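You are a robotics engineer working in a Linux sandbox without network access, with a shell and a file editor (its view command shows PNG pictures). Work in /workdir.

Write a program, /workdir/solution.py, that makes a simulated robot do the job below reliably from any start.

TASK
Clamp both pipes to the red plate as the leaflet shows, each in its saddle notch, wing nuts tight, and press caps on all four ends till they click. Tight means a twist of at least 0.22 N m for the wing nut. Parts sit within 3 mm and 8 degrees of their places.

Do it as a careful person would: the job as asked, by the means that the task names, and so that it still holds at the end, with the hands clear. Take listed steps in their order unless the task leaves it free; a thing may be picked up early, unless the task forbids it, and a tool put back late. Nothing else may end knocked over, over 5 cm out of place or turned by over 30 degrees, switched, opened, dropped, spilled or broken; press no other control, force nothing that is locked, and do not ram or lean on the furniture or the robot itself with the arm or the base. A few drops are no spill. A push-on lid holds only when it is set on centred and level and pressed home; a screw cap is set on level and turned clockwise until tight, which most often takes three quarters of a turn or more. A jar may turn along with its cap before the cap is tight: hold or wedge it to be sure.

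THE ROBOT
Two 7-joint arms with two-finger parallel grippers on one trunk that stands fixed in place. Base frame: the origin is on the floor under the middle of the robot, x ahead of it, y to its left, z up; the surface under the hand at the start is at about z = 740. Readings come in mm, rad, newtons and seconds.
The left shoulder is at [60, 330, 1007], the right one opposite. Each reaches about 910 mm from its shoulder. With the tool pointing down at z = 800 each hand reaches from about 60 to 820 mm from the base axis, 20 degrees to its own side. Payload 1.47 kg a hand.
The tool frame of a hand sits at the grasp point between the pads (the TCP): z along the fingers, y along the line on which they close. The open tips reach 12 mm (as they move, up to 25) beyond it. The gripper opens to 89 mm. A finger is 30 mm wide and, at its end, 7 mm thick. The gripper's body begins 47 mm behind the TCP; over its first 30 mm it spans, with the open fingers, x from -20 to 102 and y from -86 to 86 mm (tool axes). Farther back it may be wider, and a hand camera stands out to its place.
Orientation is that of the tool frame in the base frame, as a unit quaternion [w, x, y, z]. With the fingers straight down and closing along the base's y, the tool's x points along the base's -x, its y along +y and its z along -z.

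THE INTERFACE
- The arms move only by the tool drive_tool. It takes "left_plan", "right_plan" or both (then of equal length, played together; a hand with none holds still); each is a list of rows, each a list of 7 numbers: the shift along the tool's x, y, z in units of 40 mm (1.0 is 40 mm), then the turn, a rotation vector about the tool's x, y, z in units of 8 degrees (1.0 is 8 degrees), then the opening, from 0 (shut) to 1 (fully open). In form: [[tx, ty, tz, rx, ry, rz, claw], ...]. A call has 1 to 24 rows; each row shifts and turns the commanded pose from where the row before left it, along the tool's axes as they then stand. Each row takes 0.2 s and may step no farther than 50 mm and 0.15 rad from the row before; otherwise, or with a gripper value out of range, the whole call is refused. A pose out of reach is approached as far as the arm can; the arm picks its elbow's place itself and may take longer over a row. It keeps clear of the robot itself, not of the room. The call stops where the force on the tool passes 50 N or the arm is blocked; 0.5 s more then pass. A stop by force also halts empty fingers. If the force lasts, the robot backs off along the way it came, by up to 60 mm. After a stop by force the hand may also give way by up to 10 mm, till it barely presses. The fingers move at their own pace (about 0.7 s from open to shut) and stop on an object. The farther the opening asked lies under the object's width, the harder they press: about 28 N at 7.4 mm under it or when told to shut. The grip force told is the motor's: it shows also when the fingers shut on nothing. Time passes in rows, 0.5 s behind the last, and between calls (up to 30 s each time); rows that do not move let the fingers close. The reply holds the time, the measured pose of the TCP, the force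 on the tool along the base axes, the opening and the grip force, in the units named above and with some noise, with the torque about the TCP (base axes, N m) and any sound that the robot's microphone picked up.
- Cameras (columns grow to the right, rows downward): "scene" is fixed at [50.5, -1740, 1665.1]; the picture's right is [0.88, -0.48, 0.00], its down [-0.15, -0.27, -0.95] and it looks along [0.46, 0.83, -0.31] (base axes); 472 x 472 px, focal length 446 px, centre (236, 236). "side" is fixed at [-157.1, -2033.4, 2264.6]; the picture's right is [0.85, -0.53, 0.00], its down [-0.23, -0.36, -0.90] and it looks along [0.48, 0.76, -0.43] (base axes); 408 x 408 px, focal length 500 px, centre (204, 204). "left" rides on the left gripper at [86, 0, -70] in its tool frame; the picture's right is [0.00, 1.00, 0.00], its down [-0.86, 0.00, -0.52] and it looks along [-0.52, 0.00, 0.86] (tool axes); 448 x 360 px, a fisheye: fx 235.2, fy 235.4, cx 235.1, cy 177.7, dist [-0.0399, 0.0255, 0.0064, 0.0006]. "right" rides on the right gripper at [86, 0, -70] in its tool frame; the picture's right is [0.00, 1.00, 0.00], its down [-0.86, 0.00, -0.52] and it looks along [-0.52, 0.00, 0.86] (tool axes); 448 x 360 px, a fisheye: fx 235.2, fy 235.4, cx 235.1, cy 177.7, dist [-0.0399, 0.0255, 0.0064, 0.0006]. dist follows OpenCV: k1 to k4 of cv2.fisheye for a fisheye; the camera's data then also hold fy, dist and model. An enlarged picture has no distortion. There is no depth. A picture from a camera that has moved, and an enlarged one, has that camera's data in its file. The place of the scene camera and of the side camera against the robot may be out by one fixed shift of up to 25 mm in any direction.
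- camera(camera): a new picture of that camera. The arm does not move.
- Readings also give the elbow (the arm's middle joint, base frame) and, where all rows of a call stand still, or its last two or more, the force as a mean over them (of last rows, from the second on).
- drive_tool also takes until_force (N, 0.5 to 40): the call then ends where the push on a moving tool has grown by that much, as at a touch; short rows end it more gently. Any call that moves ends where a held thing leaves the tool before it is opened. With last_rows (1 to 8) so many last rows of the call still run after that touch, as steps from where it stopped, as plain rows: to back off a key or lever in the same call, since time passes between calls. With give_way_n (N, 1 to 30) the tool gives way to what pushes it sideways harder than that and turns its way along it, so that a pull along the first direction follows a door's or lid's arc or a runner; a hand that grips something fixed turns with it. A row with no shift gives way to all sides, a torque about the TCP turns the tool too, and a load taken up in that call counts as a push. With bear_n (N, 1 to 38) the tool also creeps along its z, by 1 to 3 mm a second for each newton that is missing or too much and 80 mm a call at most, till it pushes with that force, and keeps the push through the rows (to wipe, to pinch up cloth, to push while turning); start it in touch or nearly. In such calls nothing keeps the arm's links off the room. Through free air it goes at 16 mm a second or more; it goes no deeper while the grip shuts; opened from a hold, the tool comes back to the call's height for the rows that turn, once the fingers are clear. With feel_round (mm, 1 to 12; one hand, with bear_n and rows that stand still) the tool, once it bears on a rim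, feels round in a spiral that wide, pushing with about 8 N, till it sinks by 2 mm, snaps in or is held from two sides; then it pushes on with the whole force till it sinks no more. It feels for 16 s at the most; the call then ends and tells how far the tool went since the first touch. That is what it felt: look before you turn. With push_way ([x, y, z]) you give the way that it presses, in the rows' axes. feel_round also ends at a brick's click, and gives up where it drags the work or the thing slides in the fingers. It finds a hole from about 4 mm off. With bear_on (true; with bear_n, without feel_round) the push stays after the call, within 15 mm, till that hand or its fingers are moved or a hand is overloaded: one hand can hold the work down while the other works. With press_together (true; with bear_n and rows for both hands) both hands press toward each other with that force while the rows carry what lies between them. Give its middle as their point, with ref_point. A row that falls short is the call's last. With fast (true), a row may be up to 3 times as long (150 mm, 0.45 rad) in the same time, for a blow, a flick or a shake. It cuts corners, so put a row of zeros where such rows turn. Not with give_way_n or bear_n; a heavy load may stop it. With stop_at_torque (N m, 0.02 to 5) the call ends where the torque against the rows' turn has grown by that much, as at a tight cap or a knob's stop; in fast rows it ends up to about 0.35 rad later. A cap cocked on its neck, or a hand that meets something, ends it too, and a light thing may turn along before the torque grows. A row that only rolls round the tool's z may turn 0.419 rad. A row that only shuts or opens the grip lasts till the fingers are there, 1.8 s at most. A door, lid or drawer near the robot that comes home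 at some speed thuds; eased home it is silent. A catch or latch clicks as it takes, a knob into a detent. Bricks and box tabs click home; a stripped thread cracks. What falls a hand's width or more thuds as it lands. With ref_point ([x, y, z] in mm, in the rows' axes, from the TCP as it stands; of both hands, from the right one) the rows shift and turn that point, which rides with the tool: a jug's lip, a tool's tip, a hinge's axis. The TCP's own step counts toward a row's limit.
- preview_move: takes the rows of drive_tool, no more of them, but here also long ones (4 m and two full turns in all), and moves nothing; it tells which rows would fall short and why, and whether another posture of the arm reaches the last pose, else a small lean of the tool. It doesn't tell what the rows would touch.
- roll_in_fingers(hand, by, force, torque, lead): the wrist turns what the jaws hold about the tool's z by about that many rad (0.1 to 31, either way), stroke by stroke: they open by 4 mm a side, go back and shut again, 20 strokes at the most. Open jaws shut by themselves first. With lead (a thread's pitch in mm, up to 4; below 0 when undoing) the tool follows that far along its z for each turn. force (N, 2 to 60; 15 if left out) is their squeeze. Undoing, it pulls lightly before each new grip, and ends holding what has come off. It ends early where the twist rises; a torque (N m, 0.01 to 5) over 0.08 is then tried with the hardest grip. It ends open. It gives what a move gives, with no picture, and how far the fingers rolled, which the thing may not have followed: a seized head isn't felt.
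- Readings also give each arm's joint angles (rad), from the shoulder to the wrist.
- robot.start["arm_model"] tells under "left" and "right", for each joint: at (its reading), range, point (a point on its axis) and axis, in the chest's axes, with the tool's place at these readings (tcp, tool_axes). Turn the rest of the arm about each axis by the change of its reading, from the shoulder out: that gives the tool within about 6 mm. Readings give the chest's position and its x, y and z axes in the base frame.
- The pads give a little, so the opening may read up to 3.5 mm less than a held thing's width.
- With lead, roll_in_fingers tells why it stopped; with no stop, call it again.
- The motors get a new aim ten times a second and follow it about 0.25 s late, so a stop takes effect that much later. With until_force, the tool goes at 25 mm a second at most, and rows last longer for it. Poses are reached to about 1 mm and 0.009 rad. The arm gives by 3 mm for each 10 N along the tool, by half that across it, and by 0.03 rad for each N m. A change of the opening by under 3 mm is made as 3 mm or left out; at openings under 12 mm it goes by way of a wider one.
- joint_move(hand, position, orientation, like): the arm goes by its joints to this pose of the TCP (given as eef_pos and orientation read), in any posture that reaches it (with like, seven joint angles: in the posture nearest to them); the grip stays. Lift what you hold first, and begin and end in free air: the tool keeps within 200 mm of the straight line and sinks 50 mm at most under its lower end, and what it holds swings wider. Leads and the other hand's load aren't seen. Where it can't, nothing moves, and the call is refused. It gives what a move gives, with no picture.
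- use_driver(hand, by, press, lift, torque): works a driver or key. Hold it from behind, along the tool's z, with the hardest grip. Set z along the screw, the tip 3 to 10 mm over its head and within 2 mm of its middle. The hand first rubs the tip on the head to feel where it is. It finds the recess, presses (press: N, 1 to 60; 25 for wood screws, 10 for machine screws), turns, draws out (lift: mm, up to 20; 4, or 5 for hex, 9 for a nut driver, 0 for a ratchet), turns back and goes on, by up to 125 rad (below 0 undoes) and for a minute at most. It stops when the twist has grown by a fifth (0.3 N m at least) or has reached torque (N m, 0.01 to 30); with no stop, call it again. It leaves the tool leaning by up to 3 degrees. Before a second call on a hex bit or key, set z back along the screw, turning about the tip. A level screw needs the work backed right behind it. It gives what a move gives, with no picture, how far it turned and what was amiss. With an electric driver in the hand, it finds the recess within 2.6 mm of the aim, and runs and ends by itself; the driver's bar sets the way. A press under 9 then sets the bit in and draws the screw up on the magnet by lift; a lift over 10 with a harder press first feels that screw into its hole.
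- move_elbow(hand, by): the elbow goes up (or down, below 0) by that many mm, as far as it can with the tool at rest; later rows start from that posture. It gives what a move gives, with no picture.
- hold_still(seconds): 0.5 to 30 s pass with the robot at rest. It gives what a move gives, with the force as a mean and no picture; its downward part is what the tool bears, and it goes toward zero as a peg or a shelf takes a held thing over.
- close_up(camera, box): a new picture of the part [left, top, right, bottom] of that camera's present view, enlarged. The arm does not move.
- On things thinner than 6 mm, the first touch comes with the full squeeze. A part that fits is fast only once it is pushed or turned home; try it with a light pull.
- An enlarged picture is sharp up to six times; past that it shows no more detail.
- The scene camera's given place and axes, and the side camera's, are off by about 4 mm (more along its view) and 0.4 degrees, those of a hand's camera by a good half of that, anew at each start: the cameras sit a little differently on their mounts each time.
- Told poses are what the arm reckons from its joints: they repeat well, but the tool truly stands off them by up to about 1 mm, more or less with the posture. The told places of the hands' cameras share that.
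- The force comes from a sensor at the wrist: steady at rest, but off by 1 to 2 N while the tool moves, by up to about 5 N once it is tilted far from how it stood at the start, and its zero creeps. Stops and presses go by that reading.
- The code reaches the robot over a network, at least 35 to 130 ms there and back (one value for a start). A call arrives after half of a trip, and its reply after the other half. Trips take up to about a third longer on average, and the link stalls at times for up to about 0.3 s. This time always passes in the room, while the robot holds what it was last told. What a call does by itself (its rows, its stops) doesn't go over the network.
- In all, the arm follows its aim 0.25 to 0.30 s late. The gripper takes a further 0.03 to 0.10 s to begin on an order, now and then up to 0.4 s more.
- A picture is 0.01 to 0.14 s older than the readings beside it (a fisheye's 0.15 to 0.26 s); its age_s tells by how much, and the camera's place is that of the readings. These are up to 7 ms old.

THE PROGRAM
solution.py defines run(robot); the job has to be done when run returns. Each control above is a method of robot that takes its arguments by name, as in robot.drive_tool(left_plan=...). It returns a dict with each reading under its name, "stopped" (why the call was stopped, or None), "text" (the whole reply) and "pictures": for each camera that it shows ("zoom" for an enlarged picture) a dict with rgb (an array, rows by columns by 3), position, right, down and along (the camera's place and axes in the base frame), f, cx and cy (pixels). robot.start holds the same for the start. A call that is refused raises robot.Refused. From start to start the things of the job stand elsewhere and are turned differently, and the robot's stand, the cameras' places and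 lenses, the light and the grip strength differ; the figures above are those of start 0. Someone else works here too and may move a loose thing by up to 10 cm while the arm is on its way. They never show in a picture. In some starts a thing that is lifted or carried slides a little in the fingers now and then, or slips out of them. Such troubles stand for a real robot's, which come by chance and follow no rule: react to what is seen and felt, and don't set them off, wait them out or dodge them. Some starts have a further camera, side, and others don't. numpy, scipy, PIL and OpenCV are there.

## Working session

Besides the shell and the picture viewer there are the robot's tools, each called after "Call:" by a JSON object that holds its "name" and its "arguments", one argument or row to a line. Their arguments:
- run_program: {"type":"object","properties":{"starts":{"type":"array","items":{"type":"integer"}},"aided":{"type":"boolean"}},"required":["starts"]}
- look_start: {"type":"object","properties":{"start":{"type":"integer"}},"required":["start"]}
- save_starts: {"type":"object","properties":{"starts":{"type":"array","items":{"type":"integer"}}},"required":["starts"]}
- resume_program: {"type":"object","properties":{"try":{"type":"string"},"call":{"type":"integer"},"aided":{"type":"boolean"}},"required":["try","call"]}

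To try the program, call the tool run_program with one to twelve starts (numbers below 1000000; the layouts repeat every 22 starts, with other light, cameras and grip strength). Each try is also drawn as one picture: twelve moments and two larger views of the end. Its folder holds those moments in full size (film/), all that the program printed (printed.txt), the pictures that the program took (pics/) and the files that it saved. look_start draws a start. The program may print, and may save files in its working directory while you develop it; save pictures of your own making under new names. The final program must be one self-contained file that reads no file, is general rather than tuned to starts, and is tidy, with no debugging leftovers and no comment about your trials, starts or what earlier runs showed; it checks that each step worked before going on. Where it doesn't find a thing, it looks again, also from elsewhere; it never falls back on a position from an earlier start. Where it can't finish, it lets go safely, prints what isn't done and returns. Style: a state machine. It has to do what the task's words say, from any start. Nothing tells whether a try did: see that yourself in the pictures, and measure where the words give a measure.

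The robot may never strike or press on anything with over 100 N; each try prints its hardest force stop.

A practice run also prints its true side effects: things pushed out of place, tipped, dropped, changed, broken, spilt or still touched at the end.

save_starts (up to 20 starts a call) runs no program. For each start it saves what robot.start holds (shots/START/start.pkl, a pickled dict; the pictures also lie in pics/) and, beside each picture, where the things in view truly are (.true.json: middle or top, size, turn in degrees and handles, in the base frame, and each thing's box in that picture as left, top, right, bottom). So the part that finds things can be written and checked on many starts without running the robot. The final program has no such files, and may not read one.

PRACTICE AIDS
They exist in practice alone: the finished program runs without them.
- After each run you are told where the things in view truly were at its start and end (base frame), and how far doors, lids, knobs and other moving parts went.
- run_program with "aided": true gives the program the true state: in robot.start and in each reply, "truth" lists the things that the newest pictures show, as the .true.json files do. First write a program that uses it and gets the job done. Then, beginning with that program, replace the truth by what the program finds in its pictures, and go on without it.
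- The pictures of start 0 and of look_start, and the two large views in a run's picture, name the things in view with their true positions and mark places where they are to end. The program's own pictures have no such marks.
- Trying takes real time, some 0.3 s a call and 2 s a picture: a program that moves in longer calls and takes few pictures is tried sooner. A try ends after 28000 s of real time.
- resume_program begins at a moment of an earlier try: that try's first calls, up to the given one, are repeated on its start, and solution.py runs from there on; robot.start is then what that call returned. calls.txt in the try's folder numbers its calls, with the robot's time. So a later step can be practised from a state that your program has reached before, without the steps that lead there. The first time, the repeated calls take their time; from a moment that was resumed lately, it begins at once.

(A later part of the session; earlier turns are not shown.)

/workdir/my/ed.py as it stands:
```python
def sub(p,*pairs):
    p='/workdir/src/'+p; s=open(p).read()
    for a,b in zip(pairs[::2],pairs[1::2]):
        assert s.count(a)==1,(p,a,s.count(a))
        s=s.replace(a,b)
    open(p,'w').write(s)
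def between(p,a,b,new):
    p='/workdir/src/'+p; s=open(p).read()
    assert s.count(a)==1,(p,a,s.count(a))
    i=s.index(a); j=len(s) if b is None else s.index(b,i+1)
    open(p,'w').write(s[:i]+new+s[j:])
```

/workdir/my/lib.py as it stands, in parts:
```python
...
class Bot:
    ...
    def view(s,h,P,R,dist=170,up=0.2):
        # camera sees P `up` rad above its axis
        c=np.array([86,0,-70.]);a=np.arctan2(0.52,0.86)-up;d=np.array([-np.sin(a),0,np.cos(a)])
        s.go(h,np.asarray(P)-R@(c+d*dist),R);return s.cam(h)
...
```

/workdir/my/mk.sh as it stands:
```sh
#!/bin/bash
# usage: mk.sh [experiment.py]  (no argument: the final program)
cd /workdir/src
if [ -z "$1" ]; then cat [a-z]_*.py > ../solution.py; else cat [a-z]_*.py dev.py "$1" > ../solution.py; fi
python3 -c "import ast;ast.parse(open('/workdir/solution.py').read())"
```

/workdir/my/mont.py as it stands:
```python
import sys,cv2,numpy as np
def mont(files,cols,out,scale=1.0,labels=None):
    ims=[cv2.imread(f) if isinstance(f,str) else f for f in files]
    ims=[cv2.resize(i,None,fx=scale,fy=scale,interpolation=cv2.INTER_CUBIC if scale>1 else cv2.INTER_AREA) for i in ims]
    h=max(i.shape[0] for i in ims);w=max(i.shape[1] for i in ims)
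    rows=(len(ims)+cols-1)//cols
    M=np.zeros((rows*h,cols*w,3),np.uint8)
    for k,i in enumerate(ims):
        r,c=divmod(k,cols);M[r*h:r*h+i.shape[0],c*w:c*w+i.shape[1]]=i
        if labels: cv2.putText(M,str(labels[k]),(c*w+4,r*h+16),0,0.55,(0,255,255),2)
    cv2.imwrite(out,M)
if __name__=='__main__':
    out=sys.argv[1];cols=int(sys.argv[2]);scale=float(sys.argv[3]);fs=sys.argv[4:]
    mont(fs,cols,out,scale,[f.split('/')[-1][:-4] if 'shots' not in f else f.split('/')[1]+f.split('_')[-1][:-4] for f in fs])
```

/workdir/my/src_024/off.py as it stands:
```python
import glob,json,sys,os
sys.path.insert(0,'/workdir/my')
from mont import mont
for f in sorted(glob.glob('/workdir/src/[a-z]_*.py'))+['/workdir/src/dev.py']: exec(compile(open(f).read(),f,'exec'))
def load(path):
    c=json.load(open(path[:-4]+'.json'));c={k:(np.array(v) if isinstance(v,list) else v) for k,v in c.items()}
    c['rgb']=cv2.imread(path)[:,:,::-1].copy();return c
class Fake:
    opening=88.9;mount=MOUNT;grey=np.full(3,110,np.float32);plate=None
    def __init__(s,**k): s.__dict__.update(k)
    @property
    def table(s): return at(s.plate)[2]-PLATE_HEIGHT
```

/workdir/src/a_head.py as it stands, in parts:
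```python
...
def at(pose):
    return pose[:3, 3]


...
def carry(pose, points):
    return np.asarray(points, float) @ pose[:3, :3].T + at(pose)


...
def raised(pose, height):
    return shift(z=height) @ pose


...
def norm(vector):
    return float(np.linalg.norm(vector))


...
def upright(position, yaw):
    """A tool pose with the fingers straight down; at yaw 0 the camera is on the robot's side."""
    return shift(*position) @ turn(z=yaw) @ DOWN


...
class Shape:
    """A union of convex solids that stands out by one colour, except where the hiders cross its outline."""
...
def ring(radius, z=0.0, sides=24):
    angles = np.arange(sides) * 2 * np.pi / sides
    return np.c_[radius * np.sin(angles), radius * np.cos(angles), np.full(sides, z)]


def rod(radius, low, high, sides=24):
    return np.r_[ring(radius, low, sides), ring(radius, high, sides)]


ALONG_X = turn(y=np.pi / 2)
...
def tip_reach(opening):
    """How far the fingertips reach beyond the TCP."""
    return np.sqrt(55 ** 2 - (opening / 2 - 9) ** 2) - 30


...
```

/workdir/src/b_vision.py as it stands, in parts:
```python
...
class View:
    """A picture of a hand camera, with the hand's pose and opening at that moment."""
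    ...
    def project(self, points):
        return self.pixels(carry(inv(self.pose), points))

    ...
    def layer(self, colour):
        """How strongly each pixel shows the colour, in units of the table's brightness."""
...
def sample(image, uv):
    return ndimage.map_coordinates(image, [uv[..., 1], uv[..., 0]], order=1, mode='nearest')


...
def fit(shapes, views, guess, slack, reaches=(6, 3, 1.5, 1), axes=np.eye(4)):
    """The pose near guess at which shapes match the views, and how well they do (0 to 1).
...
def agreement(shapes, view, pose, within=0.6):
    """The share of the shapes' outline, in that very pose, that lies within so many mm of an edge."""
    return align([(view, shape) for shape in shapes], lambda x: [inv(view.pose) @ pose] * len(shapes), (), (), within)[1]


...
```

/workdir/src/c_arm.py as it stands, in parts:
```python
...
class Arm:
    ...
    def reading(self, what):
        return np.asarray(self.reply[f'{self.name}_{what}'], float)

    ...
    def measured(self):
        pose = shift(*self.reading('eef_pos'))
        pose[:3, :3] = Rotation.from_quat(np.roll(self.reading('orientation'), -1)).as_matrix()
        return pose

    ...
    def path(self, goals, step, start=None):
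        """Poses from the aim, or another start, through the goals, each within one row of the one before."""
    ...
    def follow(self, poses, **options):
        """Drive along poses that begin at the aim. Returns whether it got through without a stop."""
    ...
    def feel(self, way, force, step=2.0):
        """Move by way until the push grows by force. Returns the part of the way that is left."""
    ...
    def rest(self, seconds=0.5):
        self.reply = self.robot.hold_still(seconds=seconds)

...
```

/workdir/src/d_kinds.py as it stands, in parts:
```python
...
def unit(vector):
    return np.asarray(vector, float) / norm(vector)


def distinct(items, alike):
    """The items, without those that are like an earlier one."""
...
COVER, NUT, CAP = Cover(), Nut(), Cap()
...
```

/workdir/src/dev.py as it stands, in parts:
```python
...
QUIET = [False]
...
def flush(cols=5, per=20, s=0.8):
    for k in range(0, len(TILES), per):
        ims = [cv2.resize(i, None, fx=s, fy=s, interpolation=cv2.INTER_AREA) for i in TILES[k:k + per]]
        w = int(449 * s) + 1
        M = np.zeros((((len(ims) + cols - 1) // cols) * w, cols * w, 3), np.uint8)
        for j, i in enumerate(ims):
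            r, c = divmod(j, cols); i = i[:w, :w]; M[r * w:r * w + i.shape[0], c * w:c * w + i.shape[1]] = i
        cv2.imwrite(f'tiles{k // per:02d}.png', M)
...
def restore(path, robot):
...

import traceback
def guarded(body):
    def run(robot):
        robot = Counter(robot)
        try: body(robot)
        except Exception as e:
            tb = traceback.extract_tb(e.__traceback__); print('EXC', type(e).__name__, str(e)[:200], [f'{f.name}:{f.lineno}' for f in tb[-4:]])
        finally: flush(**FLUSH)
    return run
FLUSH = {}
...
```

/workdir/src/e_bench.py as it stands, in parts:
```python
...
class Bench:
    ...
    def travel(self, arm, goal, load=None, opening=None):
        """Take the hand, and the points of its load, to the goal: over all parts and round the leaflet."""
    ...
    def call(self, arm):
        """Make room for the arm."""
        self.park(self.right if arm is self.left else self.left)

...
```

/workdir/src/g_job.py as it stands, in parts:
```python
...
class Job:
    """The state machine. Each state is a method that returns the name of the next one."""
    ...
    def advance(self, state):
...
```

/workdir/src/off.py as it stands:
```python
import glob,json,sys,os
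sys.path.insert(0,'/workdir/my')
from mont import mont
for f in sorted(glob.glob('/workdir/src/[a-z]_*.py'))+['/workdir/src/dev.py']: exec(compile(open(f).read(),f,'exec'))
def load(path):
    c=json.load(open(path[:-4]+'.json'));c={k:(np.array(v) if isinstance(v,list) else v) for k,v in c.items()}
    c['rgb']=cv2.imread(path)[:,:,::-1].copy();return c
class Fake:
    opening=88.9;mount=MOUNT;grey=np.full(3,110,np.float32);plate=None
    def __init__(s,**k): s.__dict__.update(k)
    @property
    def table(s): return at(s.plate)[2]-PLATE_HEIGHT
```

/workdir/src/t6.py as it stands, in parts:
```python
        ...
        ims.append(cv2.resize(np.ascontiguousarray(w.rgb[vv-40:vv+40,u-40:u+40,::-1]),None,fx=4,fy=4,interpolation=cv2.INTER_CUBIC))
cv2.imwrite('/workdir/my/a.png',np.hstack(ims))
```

```bash
cd /workdir; for f in runs/018_start0 runs/019_start0 runs/020_start0 runs/021_start0 runs/022_start0 runs/023_start0 ; do echo == $f; grep -i -n -A14 "cap" $f/printed.txt | cut -c1-150 | tail -42; done | head -270
```

```text
== runs/018_start0
== runs/019_start0
== runs/020_start0
== runs/021_start0
31:[493 t39] take cap [ 419. -280.  759.] [('r', 1, 14, 1.0)] > press_cap [471. 106. 784.]
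32:[498 t42] press_cap 
33:    held cap d [ 0.09 -0.01  0.09] r [-0. -0.  0.] 0.85
34-    hexagon d [0.5  1.16 0.03] r [-0. -0. -0.] 0.99
35-    0.0 [-12.06  -0.15   0.47] [-0.7  0.2 -0.2] [] ['stopped', 'text', 't', 'pictures']
36-    0.0 [-10.46  -0.05   0.47] [-2.   0.8  0.1] [] ['stopped', 'text', 't', 'pictures']
37-    0.0 [-10.34  -0.14   0.63] [-7.9 -1.9  2.5] [] ['stopped', 'text', 't', 'pictures']
38-    0.0 [-10.08  -0.11   0.41] [-9.8 -1.7  2.5] [] ['stopped', 'text', 't', 'pictures']
39-    0.0 [-2.46 -0.29  0.57] [-0.4  0.8  0.8] [] ['stopped', 'text', 't', 'pictures']
40-    0.0 [-0.7   0.03  0.55] [-2.1  0.9  0.2] [] ['stopped', 'text', 't', 'pictures']
41-    0.0 [-0.48 -0.01  0.51] [-6.5 -0.4  1.8] [] ['stopped', 'text', 't', 'pictures']
42-    0.0 [-0.37  0.04  0.56] [-8.8 -1.8  3.1] [] ['stopped', 'text', 't', 'pictures']
43-    0.0 [-0.45  0.12  0.52] [-12.7  -3.9   6.1] [] ['stopped', 'text', 't', 'pictures']
44:    held cap d [-0.08  0.12 -0.06] r [-0.  0.  0.] 0.50
45:    held cap d [ 4.81 -0.02 -3.75] r [-0.15  7.07 -0.01] 0.53
46-    short 3.10
47:    check cap d [-1.63  1.2  -0.44] r [-0.    0.   -0.15] 0.82
48:[524 t48] take cap [ 417. -323.  759.] [('r', 1, 14, 0.7)] > press_cap [471.  66. 784.]
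49:[529 t51] press_cap 
50:press_cap: the right arm was stopped: stopped in row 16 (right hand): the held thing left the tool; the commanded pose is now the measured one
51-STOP 531 recover steps left 3
== runs/022_start0
2:EXC Trouble the cap has slipped out of the fingers ['run:1738', 'run:1776', 'bring:1465', 'examine:1470']
== runs/023_start0
```

```bash
cd /workdir; for f in runs/022_start0 runs/023_start0 ; do echo == $f; cat $f/printed.txt | cut -c1-150 | tail -90; done; grep -c cap runs/024_start*/printed.txt; cat src/x6.py src/x7.py
```

```text
== runs/022_start0
    short 15.98
EXC Trouble the cap has slipped out of the fingers ['run:1738', 'run:1776', 'bring:1465', 'examine:1470']
== runs/023_start0
resumed off by right 69.14031684354974
    short 308.80
    short 308.80
inspect: the right arm fell short by 309 mm
[493 t0] recover 
[494 t0] survey 
    short 141.85
    short 141.85
survey: the right arm fell short by 142 mm
[498 t0] recover 
[499 t0] survey 
    short 141.85
    short 141.85
survey: the right arm fell short by 142 mm
[503 t0] recover 
[504 t0] survey 
    short 141.85
    short 141.85
survey: the right arm fell short by 142 mm
[508 t0] recover 
[509 t0] survey 
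    short 141.85
    short 141.85
survey: the right arm fell short by 142 mm
[513 t0] recover 
[514 t0] survey 
    short 141.85
    short 141.85
survey: the right arm fell short by 142 mm
STOP 518 end steps left 4
EXC LinAlgError 0-dimensional array given. Array must be at least two-dimensional ['bring:1464', 'inv:40', 'inv:663', '_assert_stacked_square:261']
runs/024_start0/printed.txt:19
runs/024_start1/printed.txt:21
runs/024_start2/printed.txt:0
runs/024_start3/printed.txt:0
runs/024_start4/printed.txt:19
runs/024_start5/printed.txt:0
runs/024_start6/printed.txt:0
runs/024_start7/printed.txt:0
@guarded
def run(robot):
    job, state = resumed(robot, '017_start0', 283)
    job.steps = STEPS[-len(job.steps):]
    drive(robot, job, state, stop=lambda job, state: job.troubles >= 1 or len(job.steps) < 3)
def tail(arm):
    txt = arm.reply['text']; return txt[txt.index('chest axes'):].split('\n')[1:], arm.reply['stopped'], [k for k in arm.reply if k[:4] not in ('left', 'righ', 'ches', 'stop', 'text', 't', 'pict')]
@guarded
def run(robot):
    self, state = resumed(robot, '021_start0', 489)
    drive(robot, self, state, stop=lambda job, state: state == 'press_cap')
    arm, goal = self.arm, self.move.goal
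    self.bring(goal @ shift(-21))
    hexagon = Shape('yellow', [carry(ALONG_X, rod(12.7, -7.5, 7.5, 6))], [carry(ALONG_X, rod(8, 7.5, 60))])
    guess = goal @ shift(18)
    seen, support = fit([hexagon], [arm.zoom(corners([hexagon], guess))], guess, (2, 2, 0.1, 1e-6, 1e-6, 1e-6), (3, 1.5, 1))
    goal = seen @ shift(-18)
    self.put(goal @ shift(-13, 0, -0.4))
    print('call', robot.n + 489)
    way = [float(v) for v in arm.aim[:3, :3].T @ goal[:3, 0]]
    print(way)
    def rep(label):
        print(label, at(inv(goal) @ arm.measured() @ self.held), rotvec(inv(goal) @ arm.measured() @ self.held) / DEG, arm.reading('contact_force'), arm.opening, round(arm.reply['t'], 1), *tail(arm))
    for f in (6, 12, 18, 25, 32, 38):
        r = robot.drive_tool(right_plan=arm.rows([arm.aim] * 6), bear_n=f, push_way=way)
        arm.reply = r; arm.aim = arm.measured()
        rep(f)
        if f == 6: print(r['text'])
        TILES.append(np.ascontiguousarray(arm.zoom(corners(CAP.marks, arm.aim @ self.held)).rgb[:, :, ::-1]))
    self.let_go()
    self.bench.overlook(arm, at(goal) + (0, 0, 0), 170)
    TILES.append(np.ascontiguousarray(arm.zoom(corners(CAP.marks, goal), 15).rgb[:, :, ::-1]))
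```

```bash
cd /workdir; for f in runs/024_start0 runs/024_start1 runs/024_start4 ; do echo == $f; grep -A200 -m1 "take cap" $f/printed.txt | cut -c1-130 | head -75; done
```

```text
== runs/024_start0
[558 t121] take cap [ 419. -280.  759.] [('r', 1, 14, 1.3)] > press_cap [471. 106. 784.]
[563 t124] press_cap 
    held cap d [-0.22  0.01 -0.15] r [-0. -0.  0.] 0.86
    hexagon d [1.64 1.32 0.  ] r [-0. -0. -0.] 0.99
      start [-13.72  -1.05  -0.61] [ 0.    0.23 -0.14] [-0.5  0.6 -0.3] 20.3 956.0 [] None []
      6 [-10.18  -0.04   0.21] [-0.11  0.11  0.2 ] [-4.3 -0.9  1.4] 20.3 957.6 [] None []
      12 [-2.3  -0.5   0.55] [ 0.11 -0.11  0.09] [ 0.   2.4 -0.4] 20.3 959.3 [] None []
      18 [-0.69 -0.16  0.37] [-0.46  1.03  0.32] [-18.   -5.8   9.5] 20.3 960.9 [] None []
      25 [ 0.31 -0.16  0.28] [-0.69  1.6   0.2 ] [-26.1  -9.2  12.1] 20.3 962.5 ['heard: snap'] None ['heard']
      32 [ 0.56 -0.02  0.01] [-0.91  2.06  0.32] [-31.  -11.7  14.5] 20.3 964.1 [] None []
      38 [ 3.84  0.09 -1.14] [-1.14  2.41  0.32] [-38.4 -14.4  15.2] 20.6 965.7 [] None []
    short 21.02
    check cap d [0.93 1.55 0.3 ] r [ 0.    0.   -1.57] 0.87
[588 t129] take cap [ 417. -323.  759.] [('r', 1, 14, 1.6)] > press_cap [471.  66. 784.]
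[593 t132] press_cap 
    held cap d [0.56 0.01 0.47] r [-0. -0.  0.] 0.72
    hexagon d [-0.36  0.21  0.02] r [-0. -0. -0.] 1.00
      start [-14.04  -0.72  -0.15] [ 0.    0.23 -0.02] [-0.4  0.5 -0.5] 20.3 994.5 [] None []
      38 [ 3.62 -0.34 -1.81] [-1.71 10.56 -0.37] [-2.8  0.7  0. ] 20.3 998.8 ['heard: snap', 'stopped in row 5 (right hand): it sa
    check cap d [-0.96  0.38 -0.23] r [-0.   0.  -0.6] 0.86
[610 t137] take cap [ 414. -367.  759.] [('r', 1, 14, 2.3)] > press_cap [471. -64. 784.]
[615 t140] press_cap 
    held cap d [0.46 0.02 0.39] r [-0. -0.  0.] 0.68
    held cap d [-0.46  0.    1.64] r [-0.01  2.44  0.01] 0.68
    hexagon d [-1.57  0.43  0.01] r [-0. -0. -0.] 1.00
      start [-13.67  -0.94  -0.11] [-0.   -0.15 -0.04] [-0.3  0.6 -0.2] 20.3 1023.1 [] None []
      10 [-1.15 -0.57 -1.19] [-5.05  2.5  -0.27] [-1.1  0.8 -0.5] 20.3 1040.6 ['heard: snap', 'stopped in row 5 (right hand): it s
      25 [-0.89 -0.36 -1.98] [-5.62  4.22 -0.03] [-24.8  -4.   10.8] 20.3 1042.2 [] None []
      38 [ 2.99 -0.84 -3.42] [-6.08  4.8  -0.02] [-37.2  -6.4  15.1] 20.3 1043.9 [] None []
    short 17.29
    check cap d [-2.45  0.8  -0.44] r [-0.    0.   -0.49] 0.86
check: the cap is not in its place
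[632 t145] recover 
[635 t145] survey 
[661 t147] take cap [ 411. -411.  759.] [('r', 1, 14, 0.0)] > press_cap [471. -64. 784.]
[666 t150] press_cap 
    short 3.17
    held cap d [0.02 0.57 0.01] r [-0. -0.  0.] 0.18
    held cap d [-2.32 -0.05 -5.78] r [0.   4.33 0.15] 0.50
    hexagon d [-1.47  0.39  0.01] r [-0. -0. -0.] 0.69
    short 4.17
    short 3.68
press_cap: the right arm fell short by 4 mm
[677 t153] recover 
STOP 677 end steps left 2
== runs/024_start1
[507 t115] take cap [ 499. -366.  758.] [('r', 1, 14, 1.9)] > press_cap [422.  56. 782.]
[512 t118] press_cap 
    held cap d [0.18 0.1  0.17] r [-0. -0.  0.] 0.69
    held cap d [-1.7   0.03  2.13] r [-0.01  1.66 -0.02] 0.72
    hexagon d [-0.75 -0.02  0.01] r [ 0. -0. -0.] 0.99
      start [-13.49  -0.9    0.07] [ 0.11  0.06 -0.01] [ 0.  -0.5 -0.3] 20.3 824.8 [] None []
      6 [-2.47 -0.59 -0.46] [0.11 0.28 0.1 ] [-2.7  0.4 -2. ] 20.3 826.4 [] None []
      12 [-2.14 -0.39 -0.82] [-0.23  0.74  0.33] [-11.9  -2.5   1.7] 20.3 827.9 [] None []
      18 [-1.62 -0.16 -1.37] [-0.46  1.2   0.45] [-18.3  -5.    5. ] 20.3 829.5 [] None []
      25 [ 2.25 -0.13 -2.51] [-0.69  1.54  0.57] [-21.2  -4.5   4.4] 20.3 831.0 ['heard: snap'] None ['heard']
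      32 [ 3.02 -0.46 -2.65] [-1.03  1.89  0.58] [-32.6  -8.1   8.4] 20.3 832.6 [] None []
      38 [ 3.09 -0.45 -2.68] [-1.26  2.24  0.58] [-38.6 -10.4  10.7] 20.3 834.1 [] None []
    short 21.59
    check cap d [-1.27  0.69 -0.2 ] r [-0.    0.   -0.11] 0.83
[536 t124] take cap [ 517. -407.  758.] [('r', 1, 14, 1.8)] > press_cap [422.  16. 782.]
[541 t127] press_cap 
    held cap d [0.29 0.04 0.26] r [-0. -0.  0.] 0.62
    held cap d [-1.76  0.01  2.24] r [ 0.01  0.46 -0.11] 0.74
    hexagon d [-0.38  0.46  0.01] r [-0. -0. -0.] 1.00
      start [-13.63  -0.13   0.61] [ 0.01  0.11 -0.26] [ 0.4 -0.3 -0.6] 20.3 862.0 [] None []
      38 [ 2.03 -0.29 -3.23] [-3.77  8.73 -0.25] [-4.2 -0.9 -0.3] 20.3 873.3 ['heard: snap', 'stopped in row 5 (right hand): it sa
    check cap d [-1.13  0.95 -0.1 ] r [ 0.    0.   -0.45] 0.86
[558 t133] take cap [ 534. -447.  758.] [('r', 1, 14, 2.1)] > press_cap [ 422. -114.  782.]
[563 t136] press_cap 
    held cap d [0.09 0.04 0.09] r [-0.  0.  0.] 0.57
    held cap d [-2.    0.02  2.28] r [-0.    2.42 -0.08] 0.66
    hexagon d [-1.58  0.68  0.05] r [-0. -0. -0.] 0.99
      start [-13.15   0.2    0.05] [-0.23 -0.13  0.06] [-0.2 -0.5 -0.6] 20.3 897.7 [] None []
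      10 [-1.58 -0.81 -1.29] [-1.37  2.05  0.31] [-4.9  2.4  3. ] 20.3 915.7 [] None ['the right tool went since the first touch']
      25 [ 2.18 -0.95 -3.48] [-2.74  3.2   0.23] [-21.    1.5   7.3] 20.3 917.2 [] None []
      38 [ 2.37 -1.01 -3.65] [-3.2   4.01  0.35] [-38.2   0.6  14.6] 20.3 918.8 [] None []
    short 18.33
    check cap d [-3.36  0.79 -0.36] r [-0.    0.    0.41] 0.83
check: the cap is not in its place
[580 t141] recover 
[583 t141] survey 
[609 t143] take cap [ 552. -487.  758.] [('r', 1, 14, 1.5)] > press_cap [ 422. -114.  782.]
[614 t146] press_cap 
    held cap d [-1.75 -0.24 -1.5 ] r [ 0. -0. -0.] 0.10
    held cap d [-2.47  0.06 -6.18] r [-0.01  2.74  0.05] 0.48
    hexagon d [-1.8   0.51  0.06] r [-0. -0. -0.] 0.84
    short 4.51
    short 3.96
press_cap: the right arm fell short by 4 mm
[623 t149] recover 
STOP 623 end steps left 2
== runs/024_start4
[556 t126] take cap [ 506. -321.  759.] [('r', 1, 14, 1.2)] > press_cap [521.  55. 783.]
[561 t129] press_cap 
    held cap d [-0.09  0.02 -0.06] r [-0. -0.  0.] 0.81
    hexagon d [ 0.56 -0.06  0.05] r [-0. -0. -0.] 0.99
      start [-13.54   0.31  -0.55] [0.   0.11 0.07] [ 0.  -0.1 -0.1] 20.3 930.2 [] None []
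      6 [-9.72  0.98 -0.59] [-0.11  0.34  0.18] [-5.6 -1.6  1.8] 20.3 931.8 [] None []
      12 [-2.5   1.04 -0.33] [-0.23  0.57  0.18] [-7.8 -2.6  3.4] 20.3 933.4 [] None []
      18 [-0.13  1.08 -0.14] [-0.46  1.26  0.3 ] [-17.1  -5.5   7.7] 20.3 935.0 [] None []
      25 [ 4.69  1.18 -1.67] [-0.69  1.49  0.18] [-23.6  -7.9   8.8] 20.3 936.7 [] None []
      32 [ 4.83  1.2  -1.74] [-1.14  1.95  0.07] [-33.1 -11.7  13. ] 20.3 938.3 [] None []
      38 [ 4.92  1.18 -1.79] [-1.26  2.29  0.18] [-38.4 -12.6  15.1] 20.3 939.9 [] None []
    short 18.92
    check cap d [-1.56  0.32 -0.45] r [-0.    0.   -0.47] 0.82
[585 t134] take cap [ 504. -365.  759.] [('r', 1, 14, 1.0)] > press_cap [521.  15. 783.]
[590 t137] press_cap 
    held cap d [0.17 0.09 0.16] r [-0. -0.  0.] 0.75
    hexagon d [-0.3  -0.53  0.05] r [-0. -0. -0.] 0.99
      start [-13.28   0.7   -0.44] [-0.   -0.11 -0.05] [-0.2 -0.1 -0.1] 20.3 967.9 [] None []
      38 [ 4.2   0.42 -1.31] [-1.83  8.15 -0.16] [-2.4 -0.4  0.3] 20.3 971.5 ['stopped in row 5 (right hand): it sank and bears ag
    check cap d [-1.99 -0.32 -0.57] r [ 0.    0.   -0.42] 0.83
[607 t142] take cap [ 501. -408.  759.] [('r', 1, 14, 2.2)] > press_cap [ 521. -115.  783.]
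[612 t145] press_cap 
    held cap d [0.02 0.05 0.03] r [ 0. -0.  0.] 0.67
    held cap d [-1.96  0.01  1.95] r [-0.    0.28 -0.02] 0.73
    hexagon d [-0.49 -0.8   0.05] r [-0. -0.  0.] 0.99
      start [-13.6    0.84  -0.21] [ 0.23 -0.17  0.09] [-0.3  0.  -0.1] 20.3 995.1 [] None []
      10 [-2.    1.21 -0.91] [0.11 0.63 0.2 ] [-5.7 -2.6 -2.9] 20.3 1013.0 [] None ['the right tool went since the first touch']
      25 [ 2.77  0.82 -2.45] [-0.69  1.78  0.32] [-23.6  -5.1   4. ] 20.3 1014.6 [] None []
      38 [ 2.87  0.78 -2.54] [-1.03  2.58  0.32] [-38.7  -7.8  10.8] 20.3 1016.2 [] None []
    short 18.84
    check cap d [-2.74 -0.46 -0.29] r [-0.    0.   -0.66] 0.82
check: the cap is not in its place
[628 t150] recover 
[631 t150] survey 
[657 t152] take cap [ 498. -453.  759.] [('r', 1, 14, 0.2)] > press_cap [ 521. -115.  783.]
[662 t155] press_cap 
    held cap d [-2.17  0.16 -1.85] r [-0.  0. -0.] 0.16
    held cap d [-5.45  0.2  -2.8 ] r [-0.01 -0.8   0.06] 0.52
    hexagon d [-0.42 -0.81  0.07] r [-0. -0. -0.] 0.85
    short 7.71
    short 6.59
press_cap: the right arm fell short by 7 mm
[670 t158] recover 
STOP 670 end steps left 2
```

```bash
cd /workdir/src; cat > t8.py <<'EOF'
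exec(open('off.py').read())
def metric(view, pose):
    end = np.sign((at(view.pose) - at(pose)) @ pose[:3, 0])
    L = lambda r: sample(view.layer('light'), view.project(carry(pose @ ALONG_X, ring(r, 9.9 * end, 36))))
    a, b = L(6.6), L(9.1)
    d = np.abs(np.log(a / b))
    disc = np.concatenate([L(r) for r in (2, 4, 6, 7.3, 9)])
    sight = unit(at(view.pose) - at(pose)) @ pose[:3, 0]
    return end, sight, np.median(d), np.mean(d), np.std(np.log(disc))
ims = []
for run, lo, hi in (('025_start1', 500, 700), ('025_start6', 500, 800), ('025_start4', 500, 800)):
    jobs = sorted(glob.glob(f'/workdir/runs/{run}/job*.pkl'))
    caps = []
    for j in jobs:
        if int(j[-8:-4]) > 500:
            job, st = restore(j, None)
            caps += [p for p in job.bench.loose if p.kind is CAP and p.view is not None]
    caps = list(distinct(caps, lambda a, b: norm(a.middle - b.middle) < 3))
    for f in sorted(glob.glob(f'/workdir/runs/{run}/pics/*_zoom.png')):
        n = int(os.path.basename(f)[:-9])
        if not lo < n < hi: continue
        for part in caps:
            v = View(load(f), part.view.arm); v.opening = 35
            uv = v.project([part.middle])[0]
            if (np.abs(uv - v.size / 2) < 40).all() and norm(at(v.pose) - part.middle) < 260:
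                pose, s = fit(CAP.marks, [v], part.pose, (2, 2, .1, 1e-6, 1e-6, .1), (2, 1))
                if s < 0.6: continue
                m = metric(v, pose)
                print(run, n, len(ims), ' '.join(f'{x:.3f}' for x in m), round(s, 2))
                im = np.ascontiguousarray(v.rgb[:, :, ::-1]); cv2.putText(im, f'{len(ims)} {m[2]:.3f} {m[4]:.3f}', (5, 40), 0, 1.2, (255, 0, 0), 2); ims.append(im)
                break
mont(ims[:60], 10, '/workdir/my/a.png', 0.4)
EOF
python3 t8.py
```

```text
025_start1 556 0 1.000 0.149 0.099 0.094 0.049 0.82
025_start1 559 1 1.000 0.525 0.117 0.151 0.088 1.0
025_start1 622 2 1.000 0.426 0.234 0.215 0.158 0.85
025_start1 624 3 -1.000 -0.419 0.041 0.050 0.047 1.0
025_start1 626 4 -1.000 -0.286 0.026 0.046 0.060 1.0
025_start1 630 5 1.000 0.510 0.234 0.215 0.173 0.98
025_start1 634 6 -1.000 -0.509 0.009 0.038 0.047 1.0
025_start1 639 7 1.000 0.508 0.190 0.185 0.131 0.99
025_start1 643 8 -1.000 -0.511 0.006 0.031 0.040 1.0
025_start1 647 9 1.000 0.506 0.202 0.191 0.129 0.99
025_start1 651 10 -1.000 -0.513 0.009 0.037 0.047 1.0
025_start1 655 11 1.000 0.508 0.205 0.195 0.132 0.99
025_start1 659 12 -1.000 -0.511 0.010 0.038 0.047 1.0
025_start1 664 13 1.000 0.510 0.194 0.185 0.131 0.99
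025_start1 669 14 -1.000 -0.516 0.009 0.036 0.047 1.0
025_start1 674 15 1.000 0.513 0.194 0.184 0.131 0.99
025_start1 678 16 -1.000 -0.517 0.010 0.038 0.046 1.0
025_start1 682 17 1.000 0.511 0.184 0.187 0.126 1.0
025_start1 686 18 -1.000 -0.516 0.010 0.037 0.047 1.0
025_start1 690 19 1.000 0.509 0.190 0.187 0.132 0.99
025_start1 694 20 -1.000 -0.515 0.012 0.038 0.047 1.0
025_start6 561 21 1.000 0.147 0.079 0.086 0.071 0.82
025_start6 564 22 1.000 0.518 0.170 0.149 0.085 1.0
025_start6 567 23 1.000 0.604 0.191 0.163 0.089 1.0
025_start6 597 24 1.000 0.179 0.092 0.133 0.109 0.99
025_start6 600 25 1.000 0.526 0.160 0.152 0.092 1.0
025_start6 603 26 1.000 0.609 0.145 0.157 0.092 1.0
025_start6 634 27 1.000 0.175 0.102 0.132 0.108 0.95
025_start6 637 28 1.000 0.525 0.164 0.154 0.091 1.0
025_start6 676 29 1.000 0.146 0.093 0.102 0.080 0.82
025_start6 679 30 1.000 0.514 0.159 0.132 0.084 1.0
025_start6 682 31 1.000 0.602 0.184 0.147 0.090 1.0
025_start6 709 32 1.000 0.176 0.102 0.137 0.107 0.94
025_start6 712 33 1.000 0.524 0.159 0.159 0.096 1.0
025_start6 716 34 1.000 0.610 0.156 0.156 0.091 1.0
025_start6 742 35 1.000 0.177 0.111 0.134 0.101 1.0
025_start6 745 36 1.000 0.522 0.162 0.151 0.096 1.0
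025_start6 748 37 1.000 0.610 0.141 0.157 0.093 1.0
025_start4 555 38 1.000 0.161 0.073 0.105 0.074 0.82
025_start4 558 39 1.000 0.520 0.148 0.151 0.075 1.0
025_start4 561 40 1.000 0.608 0.165 0.161 0.077 1.0
025_start4 587 41 1.000 0.160 0.086 0.103 0.076 0.9
025_start4 590 42 1.000 0.517 0.143 0.121 0.076 1.0
025_start4 593 43 1.000 0.609 0.136 0.124 0.075 1.0
025_start4 619 44 1.000 0.157 0.081 0.099 0.081 0.84
025_start4 622 45 1.000 0.519 0.140 0.122 0.075 1.0
025_start4 625 46 1.000 0.607 0.131 0.121 0.073 1.0
```

View /workdir/my/a.png

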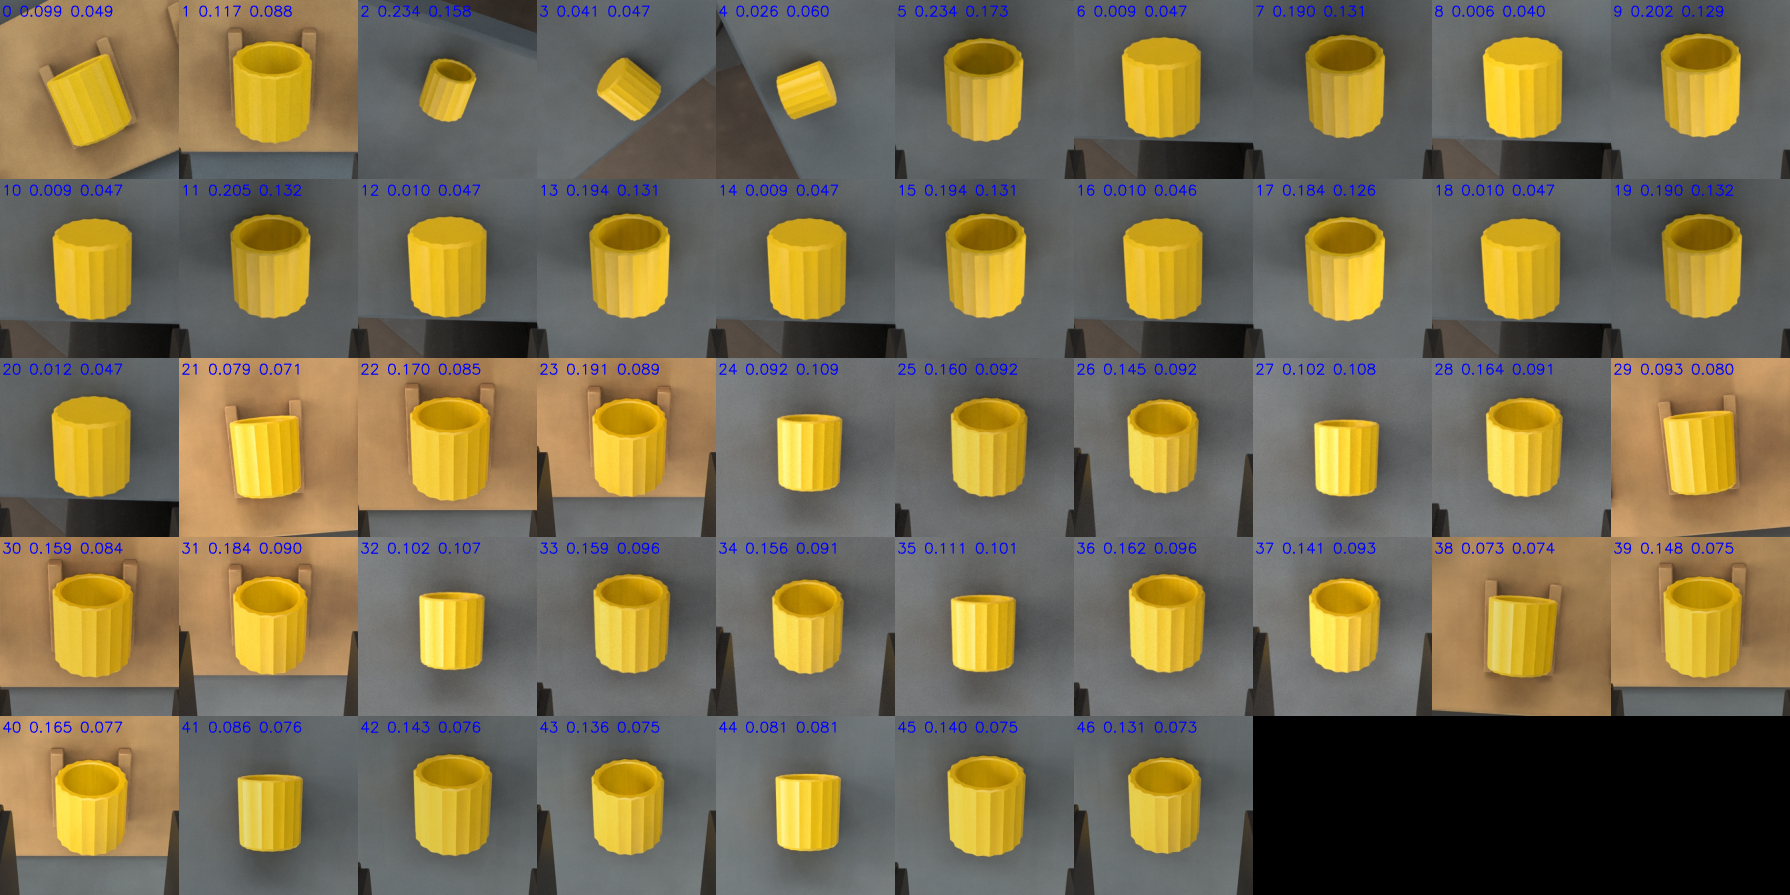

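```bash
cd /workdir/src; cat > t8.py <<'EOF'
exec(open('off.py').read())
QUIET[0] = True
sets = [('025_start1', (556, 559), 759), ('025_start1', (622, 624, 626, 630, 634), 751.5), ('025_start6', (561, 564, 567), 759), ('025_start6', (597, 600, 603), 751.5), ('025_start6', (676, 679), 759), ('025_start6', (709, 712), 751.5), ('025_start4', (555, 558), 759), ('025_start4', (587, 590), 751.5)]
data = []
for run, ns, z in sets:
    caps = []
    for j in sorted(glob.glob(f'/workdir/runs/{run}/job*.pkl')):
        if 500 < int(j[-8:-4]) < 720:
            job, st = restore(j, None); caps += [p for p in job.bench.loose if p.kind is CAP and p.view is not None]
    best = None
    for part in caps:
        v = View(load(f'/workdir/runs/{run}/pics/{ns[1]:03d}_zoom.png'), part.view.arm)
        e = norm(v.project([part.middle])[0] - v.size / 2)
        if best is None or e < best[0]: best = e, part
    part = best[1]
    vs = [View(load(f'/workdir/runs/{run}/pics/{n:03d}_zoom.png'), part.view.arm) for n in ns]
    for v in vs: v.opening = 35
    data.append((vs, part.pose, part.view.arm.table))
for r, h, c in ((10.3, 9.8, 0), (10.45, 10, 0), (10.45, 10.2, 0.6), (10.4, 10.3, 0.8), (10.5, 10.3, 0.9), (10.4, 10.1, 0.5)):
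    sh = [Shape('yellow', [carry(ALONG_X, np.r_[rod(r, c - h, h - c), rod(r - c, -h, h)])])]
    out = []
    for vs, pose, table in data:
        p1, s1 = fit(sh, vs[:1], pose, (6, 6, 3, 1e-6, 1e-6, 0.15))
        p, s = fit(sh, vs, pose, (3, 3, 3, 1e-6, 1e-6, 0.1), (3, 1.5, 1))
        a = np.mean([agreement(sh, v, p, 0.2) for v in vs])
        out.append(f'{at(p1)[2]-table:.1f}/{at(p)[2]-table:.1f} {a:.2f}')
    print(r, h, c, ' | '.join(out))
EOF
python3 t8.py; python3 - <<'EOF'
import json,glob
f=glob.glob('/workdir/shots/0/pics/*right*.true.json')+glob.glob('/workdir/shots/0/pics/*scene*.true.json')
d=json.load(open(f[-1]))
print(str(d)[:2500])
EOF
```

```text
10.3 9.8 0 22.9/20.1 0.85 | 14.9/10.1 0.48 | 22.2/19.0 0.60 | 14.7/11.1 0.65 | 22.3/19.2 0.60 | 15.1/11.2 0.61 | 22.9/19.7 0.83 | 15.0/11.8 0.77
10.45 10 0 20.8/19.4 0.78 | 12.3/9.9 0.68 | 20.2/18.3 0.80 | 12.3/10.3 0.75 | 20.3/18.5 0.82 | 12.7/10.4 0.83 | 20.8/19.0 0.80 | 12.7/11.0 0.83
10.45 10.2 0.6 20.8/19.4 0.89 | 13.1/10.0 0.67 | 20.2/18.4 0.82 | 12.2/10.5 0.86 | 20.3/18.5 0.82 | 12.6/10.5 0.80 | 20.7/19.0 0.86 | 12.6/11.1 0.85
10.4 10.3 0.8 20.9/19.5 0.84 | 13.9/10.1 0.58 | 20.3/18.5 0.61 | 12.4/10.6 0.71 | 20.4/18.6 0.66 | 12.8/10.7 0.74 | 20.9/19.1 0.81 | 12.7/11.2 0.77
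10.5 10.3 0.9 20.3/19.3 0.85 | 13.0/10.0 0.65 | 19.7/18.3 0.75 | 11.7/10.5 0.80 | 19.8/18.5 0.75 | 12.1/10.5 0.73 | 20.3/18.9 0.81 | 12.1/11.0 0.78
10.4 10.1 0.5 21.6/19.7 0.87 | 13.8/10.1 0.59 | 21.0/18.6 0.69 | 13.1/10.7 0.77 | 21.1/18.8 0.74 | 13.5/10.8 0.77 | 21.5/19.3 0.85 | 13.5/11.4 0.83Traceback (most recent call last):
  File "<stdin>", line 3, in <module>
IndexError: list index out of range
```

```bash
cd /workdir; for s in 2 7; do echo == $s; head -50 runs/025_start$s/printed.txt | cut -c1-170; done; python3 - <<'EOF'
import cv2,sys
sys.path.insert(0,'/workdir/my')
from mont import mont
import glob
fs=[]
for s in (2,7):
    l=sorted(glob.glob(f'/workdir/runs/025_start{s}/pics/*_right.png'))
    fs+=l[1:5]
mont(fs,4,'/workdir/my/a.png',1.0,[f[-13:] for f in fs])
EOF
```

```text
== 2
[0 t0] set_up 
[41 t14] survey 
    counts [1, 1, 2, 2, 2, 4, 2]
    inspect wing nut 1.00 0.62
[64 t16] take wing nut [384. -98. 750.] tilt 92 [('l', 38, 14, 0.0)] > set_down [402. -90. 745.] tilt 27
    again wing nut d [-0.16  0.01 -0.57] r [-0.   -0.    0.19] 0.71 0.99
[70 t18] set_down 
    left 2.59
    inspect wing nut 1.00 0.62
[82 t20] take wing nut [436.  41. 750.] tilt 92 [('l', 20, 14, 3.0)] > set_down [444. 251. 750.] tilt 92
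    again wing nut d [-0.03 -0.05 -0.14] r [-0.   -0.    0.08] 0.95 0.99
[88 t22] set_down 
    left 3.72
    inspect cover plate 0.92
[99 t23] take cover plate [ 426. -232.  757.] tilt 0 [('r', 30, 14, 7.1)] > set_down [367. 262. 741.] tilt 0
    again cover plate d [0.04 0.09 0.07] r [ 0.   -0.   -0.06] 0.97 0.97
take: the fingers closed to 18 mm and do not hold the cover plate
[104 t25] recover 
[108 t25] search 
    inspect cover plate 0.43
[114 t26] take cover plate [ 435. -212.  756.] tilt 0 [('r', 30, 14, 5.0)] > set_down [367. 262. 741.] tilt 0
    again cover plate d [ -2.94   1.69 -11.28] r [-0.   -0.   -0.79] 0.46 0.67
take: the fingers met something on their way to the cover plate
[118 t28] recover 
[122 t28] search 
search: matmul: Input operand 1 does not have enough dimensions (has 0, gufunc core with signature (n?,k),(k,m?)->(n?,m?) requires 1)
EXC ValueError ['advance:1654', 'search:2031', 'place:1666']
STOP 122 recover steps left 15 skipped 0
== 7
[0 t0] set_up 
[42 t14] survey 
    counts [1, 1, 2, 2, 2, 4, 2]
    inspect wing nut 0.89 0.76
[64 t16] take wing nut [463. -40. 749.] tilt 92 [('l', 38, 14, 0.0)] > set_down [413. -21. 744.] tilt 27
    again wing nut d [-0.09 -0.03 -0.31] r [-0.    0.   -0.02] 0.98 0.92
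[70 t18] set_down 
    left 3.50
    inspect cover plate 0.85
[81 t19] take cover plate [ 480. -151.  756.] tilt 0 [('r', 30, 14, 7.3)] > set_down [ 552. -432.  741.] tilt 0
    again cover plate d [ 0.08 -0.02 -0.41] r [0.   0.   0.01] 0.98 0.98
[87 t21] set_down 
    left 3.76
    inspect cover plate 0.88
[96 t22] take cover plate [ 475. -198.  756.] tilt 0 [('r', 30, 14, 5.0)] > set_down [ 437. -471.  741.] tilt 0
    again cover plate d [ 0.   -0.15 -0.35] r [-0.   -0.   -0.03] 0.98 0.97
take: the fingers closed to 18 mm and do not hold the cover plate
[101 t24] recover 
[105 t24] search 
    inspect cover plate 0.54
[111 t25] take cover plate [ 480. -183.  752.] tilt 0 [('r', 30, 14, 6.2)] > set_down [ 437. -471.  741.] tilt 0
    again cover plate d [-4.19 -1.01 -9.68] r [-0.    0.   -0.05] 0.68 0.70
take: the fingers met something on their way to the cover plate
[115 t27] recover 
[119 t27] search 
search: matmul: Input operand 1 does not have enough dimensions (has 0, gufunc core with signature (n?,k),(k,m?)->(n?,m?) requires 1)
EXC ValueError ['advance:1654', 'search:2031', 'place:1666']
STOP 119 recover steps left 15 skipped 0
```

View /workdir/my/a.png

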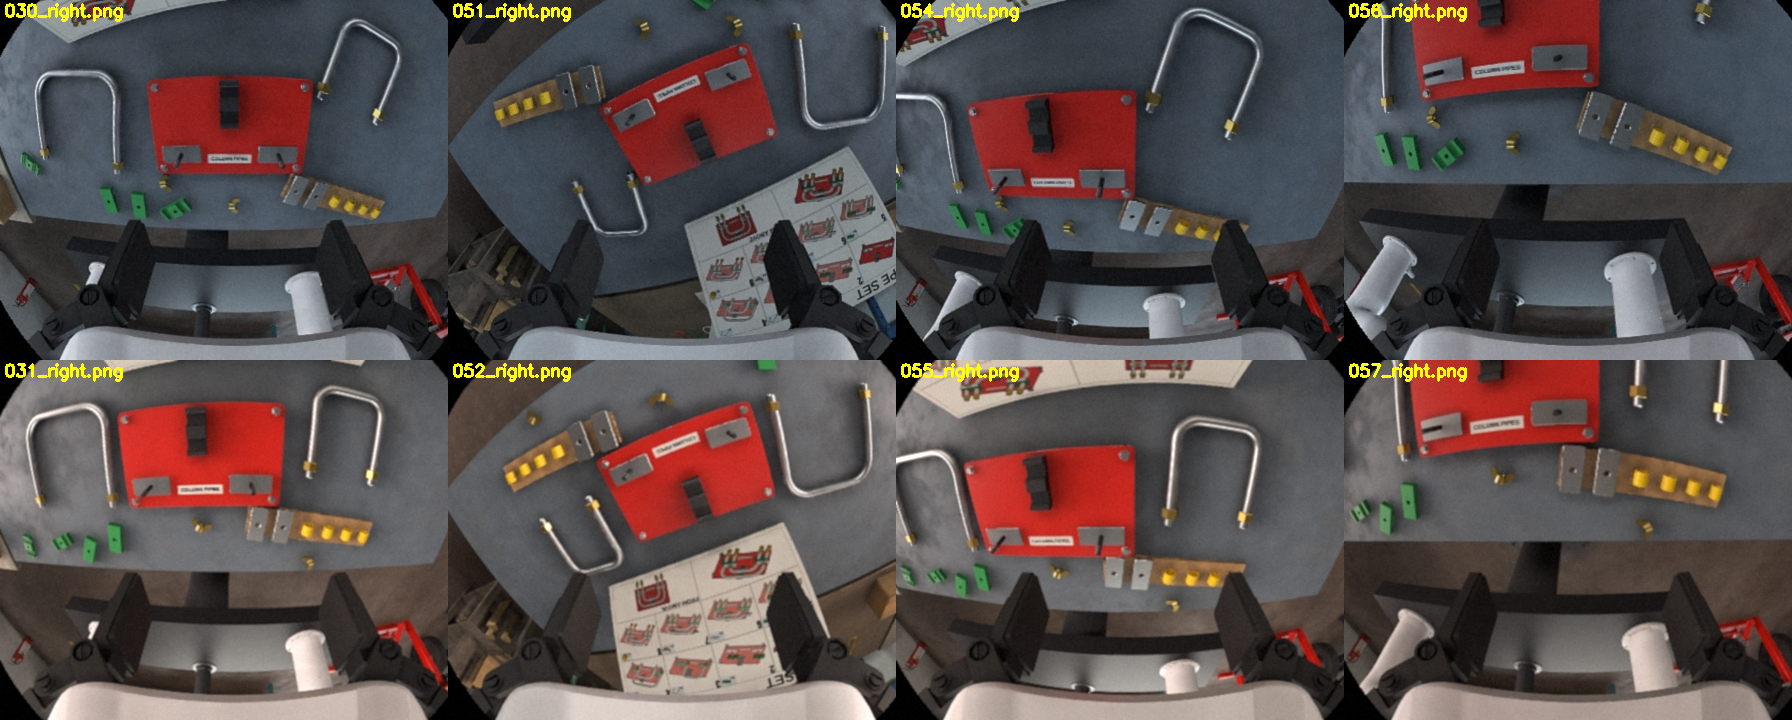

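```bash
cd /workdir/src; python3 - <<'EOF'
import sys; sys.path.insert(0,'/workdir/my')
from ed import *
sub('dev.py', "import traceback\ndef guarded(body):", '''import traceback, builtins
LOG = []
def print(*items):
    LOG.append(' '.join(map(str, items)))
    if __name__ == '__main__' and 'off.py' in ''.join(open(sys.argv[0]).readlines()[:1]) if 'sys' in globals() else False: builtins.print(LOG[-1])
def summary():
    open('log.txt', 'w').write('\\n'.join(LOG) + '\\n')
    lines = [l[:110] for l in LOG if l[:1] not in ' [']
    builtins.print('\\n'.join(lines if len(lines) < 9 else lines[:4] + ['...'] + lines[-4:]))
def guarded(body):''', "        finally: flush(**FLUSH)", "        finally: flush(**FLUSH); summary()")
s=open('dev.py').read()
s=s.replace("    if __name__ == '__main__' and 'off.py' in ''.join(open(sys.argv[0]).readlines()[:1]) if 'sys' in globals() else False: builtins.print(LOG[-1])\n","")
open('dev.py','w').write(s)
sub('off.py', "def load(path):", "print=builtins.print\ndef load(path):")
EOF
cat > x8.py <<'EOF'
@guarded
def run(robot):
    job = Job(robot); job.advance('set_up'); b = job.bench
    for arm in (b.right, b.left):
        b.call(arm)
        for where, level in (((-10, arm.side * 70, 0), 0), ((-150, -arm.side * 10, -26), -26))[:1]:
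            for opening in (0, 16, 30, 50, 68):
                p = carry(arm.plate, where)
                b.travel(arm, upright(p + (0, 0, tip_reach(opening) + 6), np.pi / 2 * arm.side + np.pi), opening=opening)
                arm.rest(); f0 = arm.reading('contact_force')
                arm.feel((0, 0, -12), 2, 1)
                out = []
                for k in range(3):
                    arm.rest(); out.append(f"{at(arm.measured())[2] - p[2]:.1f} F{(arm.reading('contact_force') - f0)[2]:.1f}")
                    arm.follow([arm.aim, raised(arm.aim, -1)])
                print(arm.name, f'{arm.opening:.1f} model {tip_reach(arm.opening):.1f}', out, f'{p[2]:.1f}')
                arm.follow([arm.aim, raised(arm.aim, 10)])
    builtins.print('\n'.join(LOG)); LOG.clear()
EOF
bash /workdir/my/mk.sh x8.py
```

```text
(no output)
```

Call:
{"name": "run_program", "arguments": {
  "starts": [2]
}}

```text
start 2: the program ran to its end; ended at 120 s after 75 calls; force stops 0; side effects: none; picture: runs/026_start2/film.png
truly, at the start (base frame, mm): 
truly, at the end (base frame, mm): 
right 0.0 model 24.3 ['24.3 F0.2', '24.2 F2.7', '24.2 F4.9'] 766.2
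right 15.9 model 25.0 ['25.3 F0.1', '25.2 F2.4', '25.2 F4.6'] 766.2
right 29.9 model 24.7 ['26.4 F0.3', '26.3 F2.2', '26.2 F3.8'] 766.2
EXC Trouble the right arm fell short by 3 mm ['run:2155', 'run:2205', 'travel:1338', 'move:703']
```

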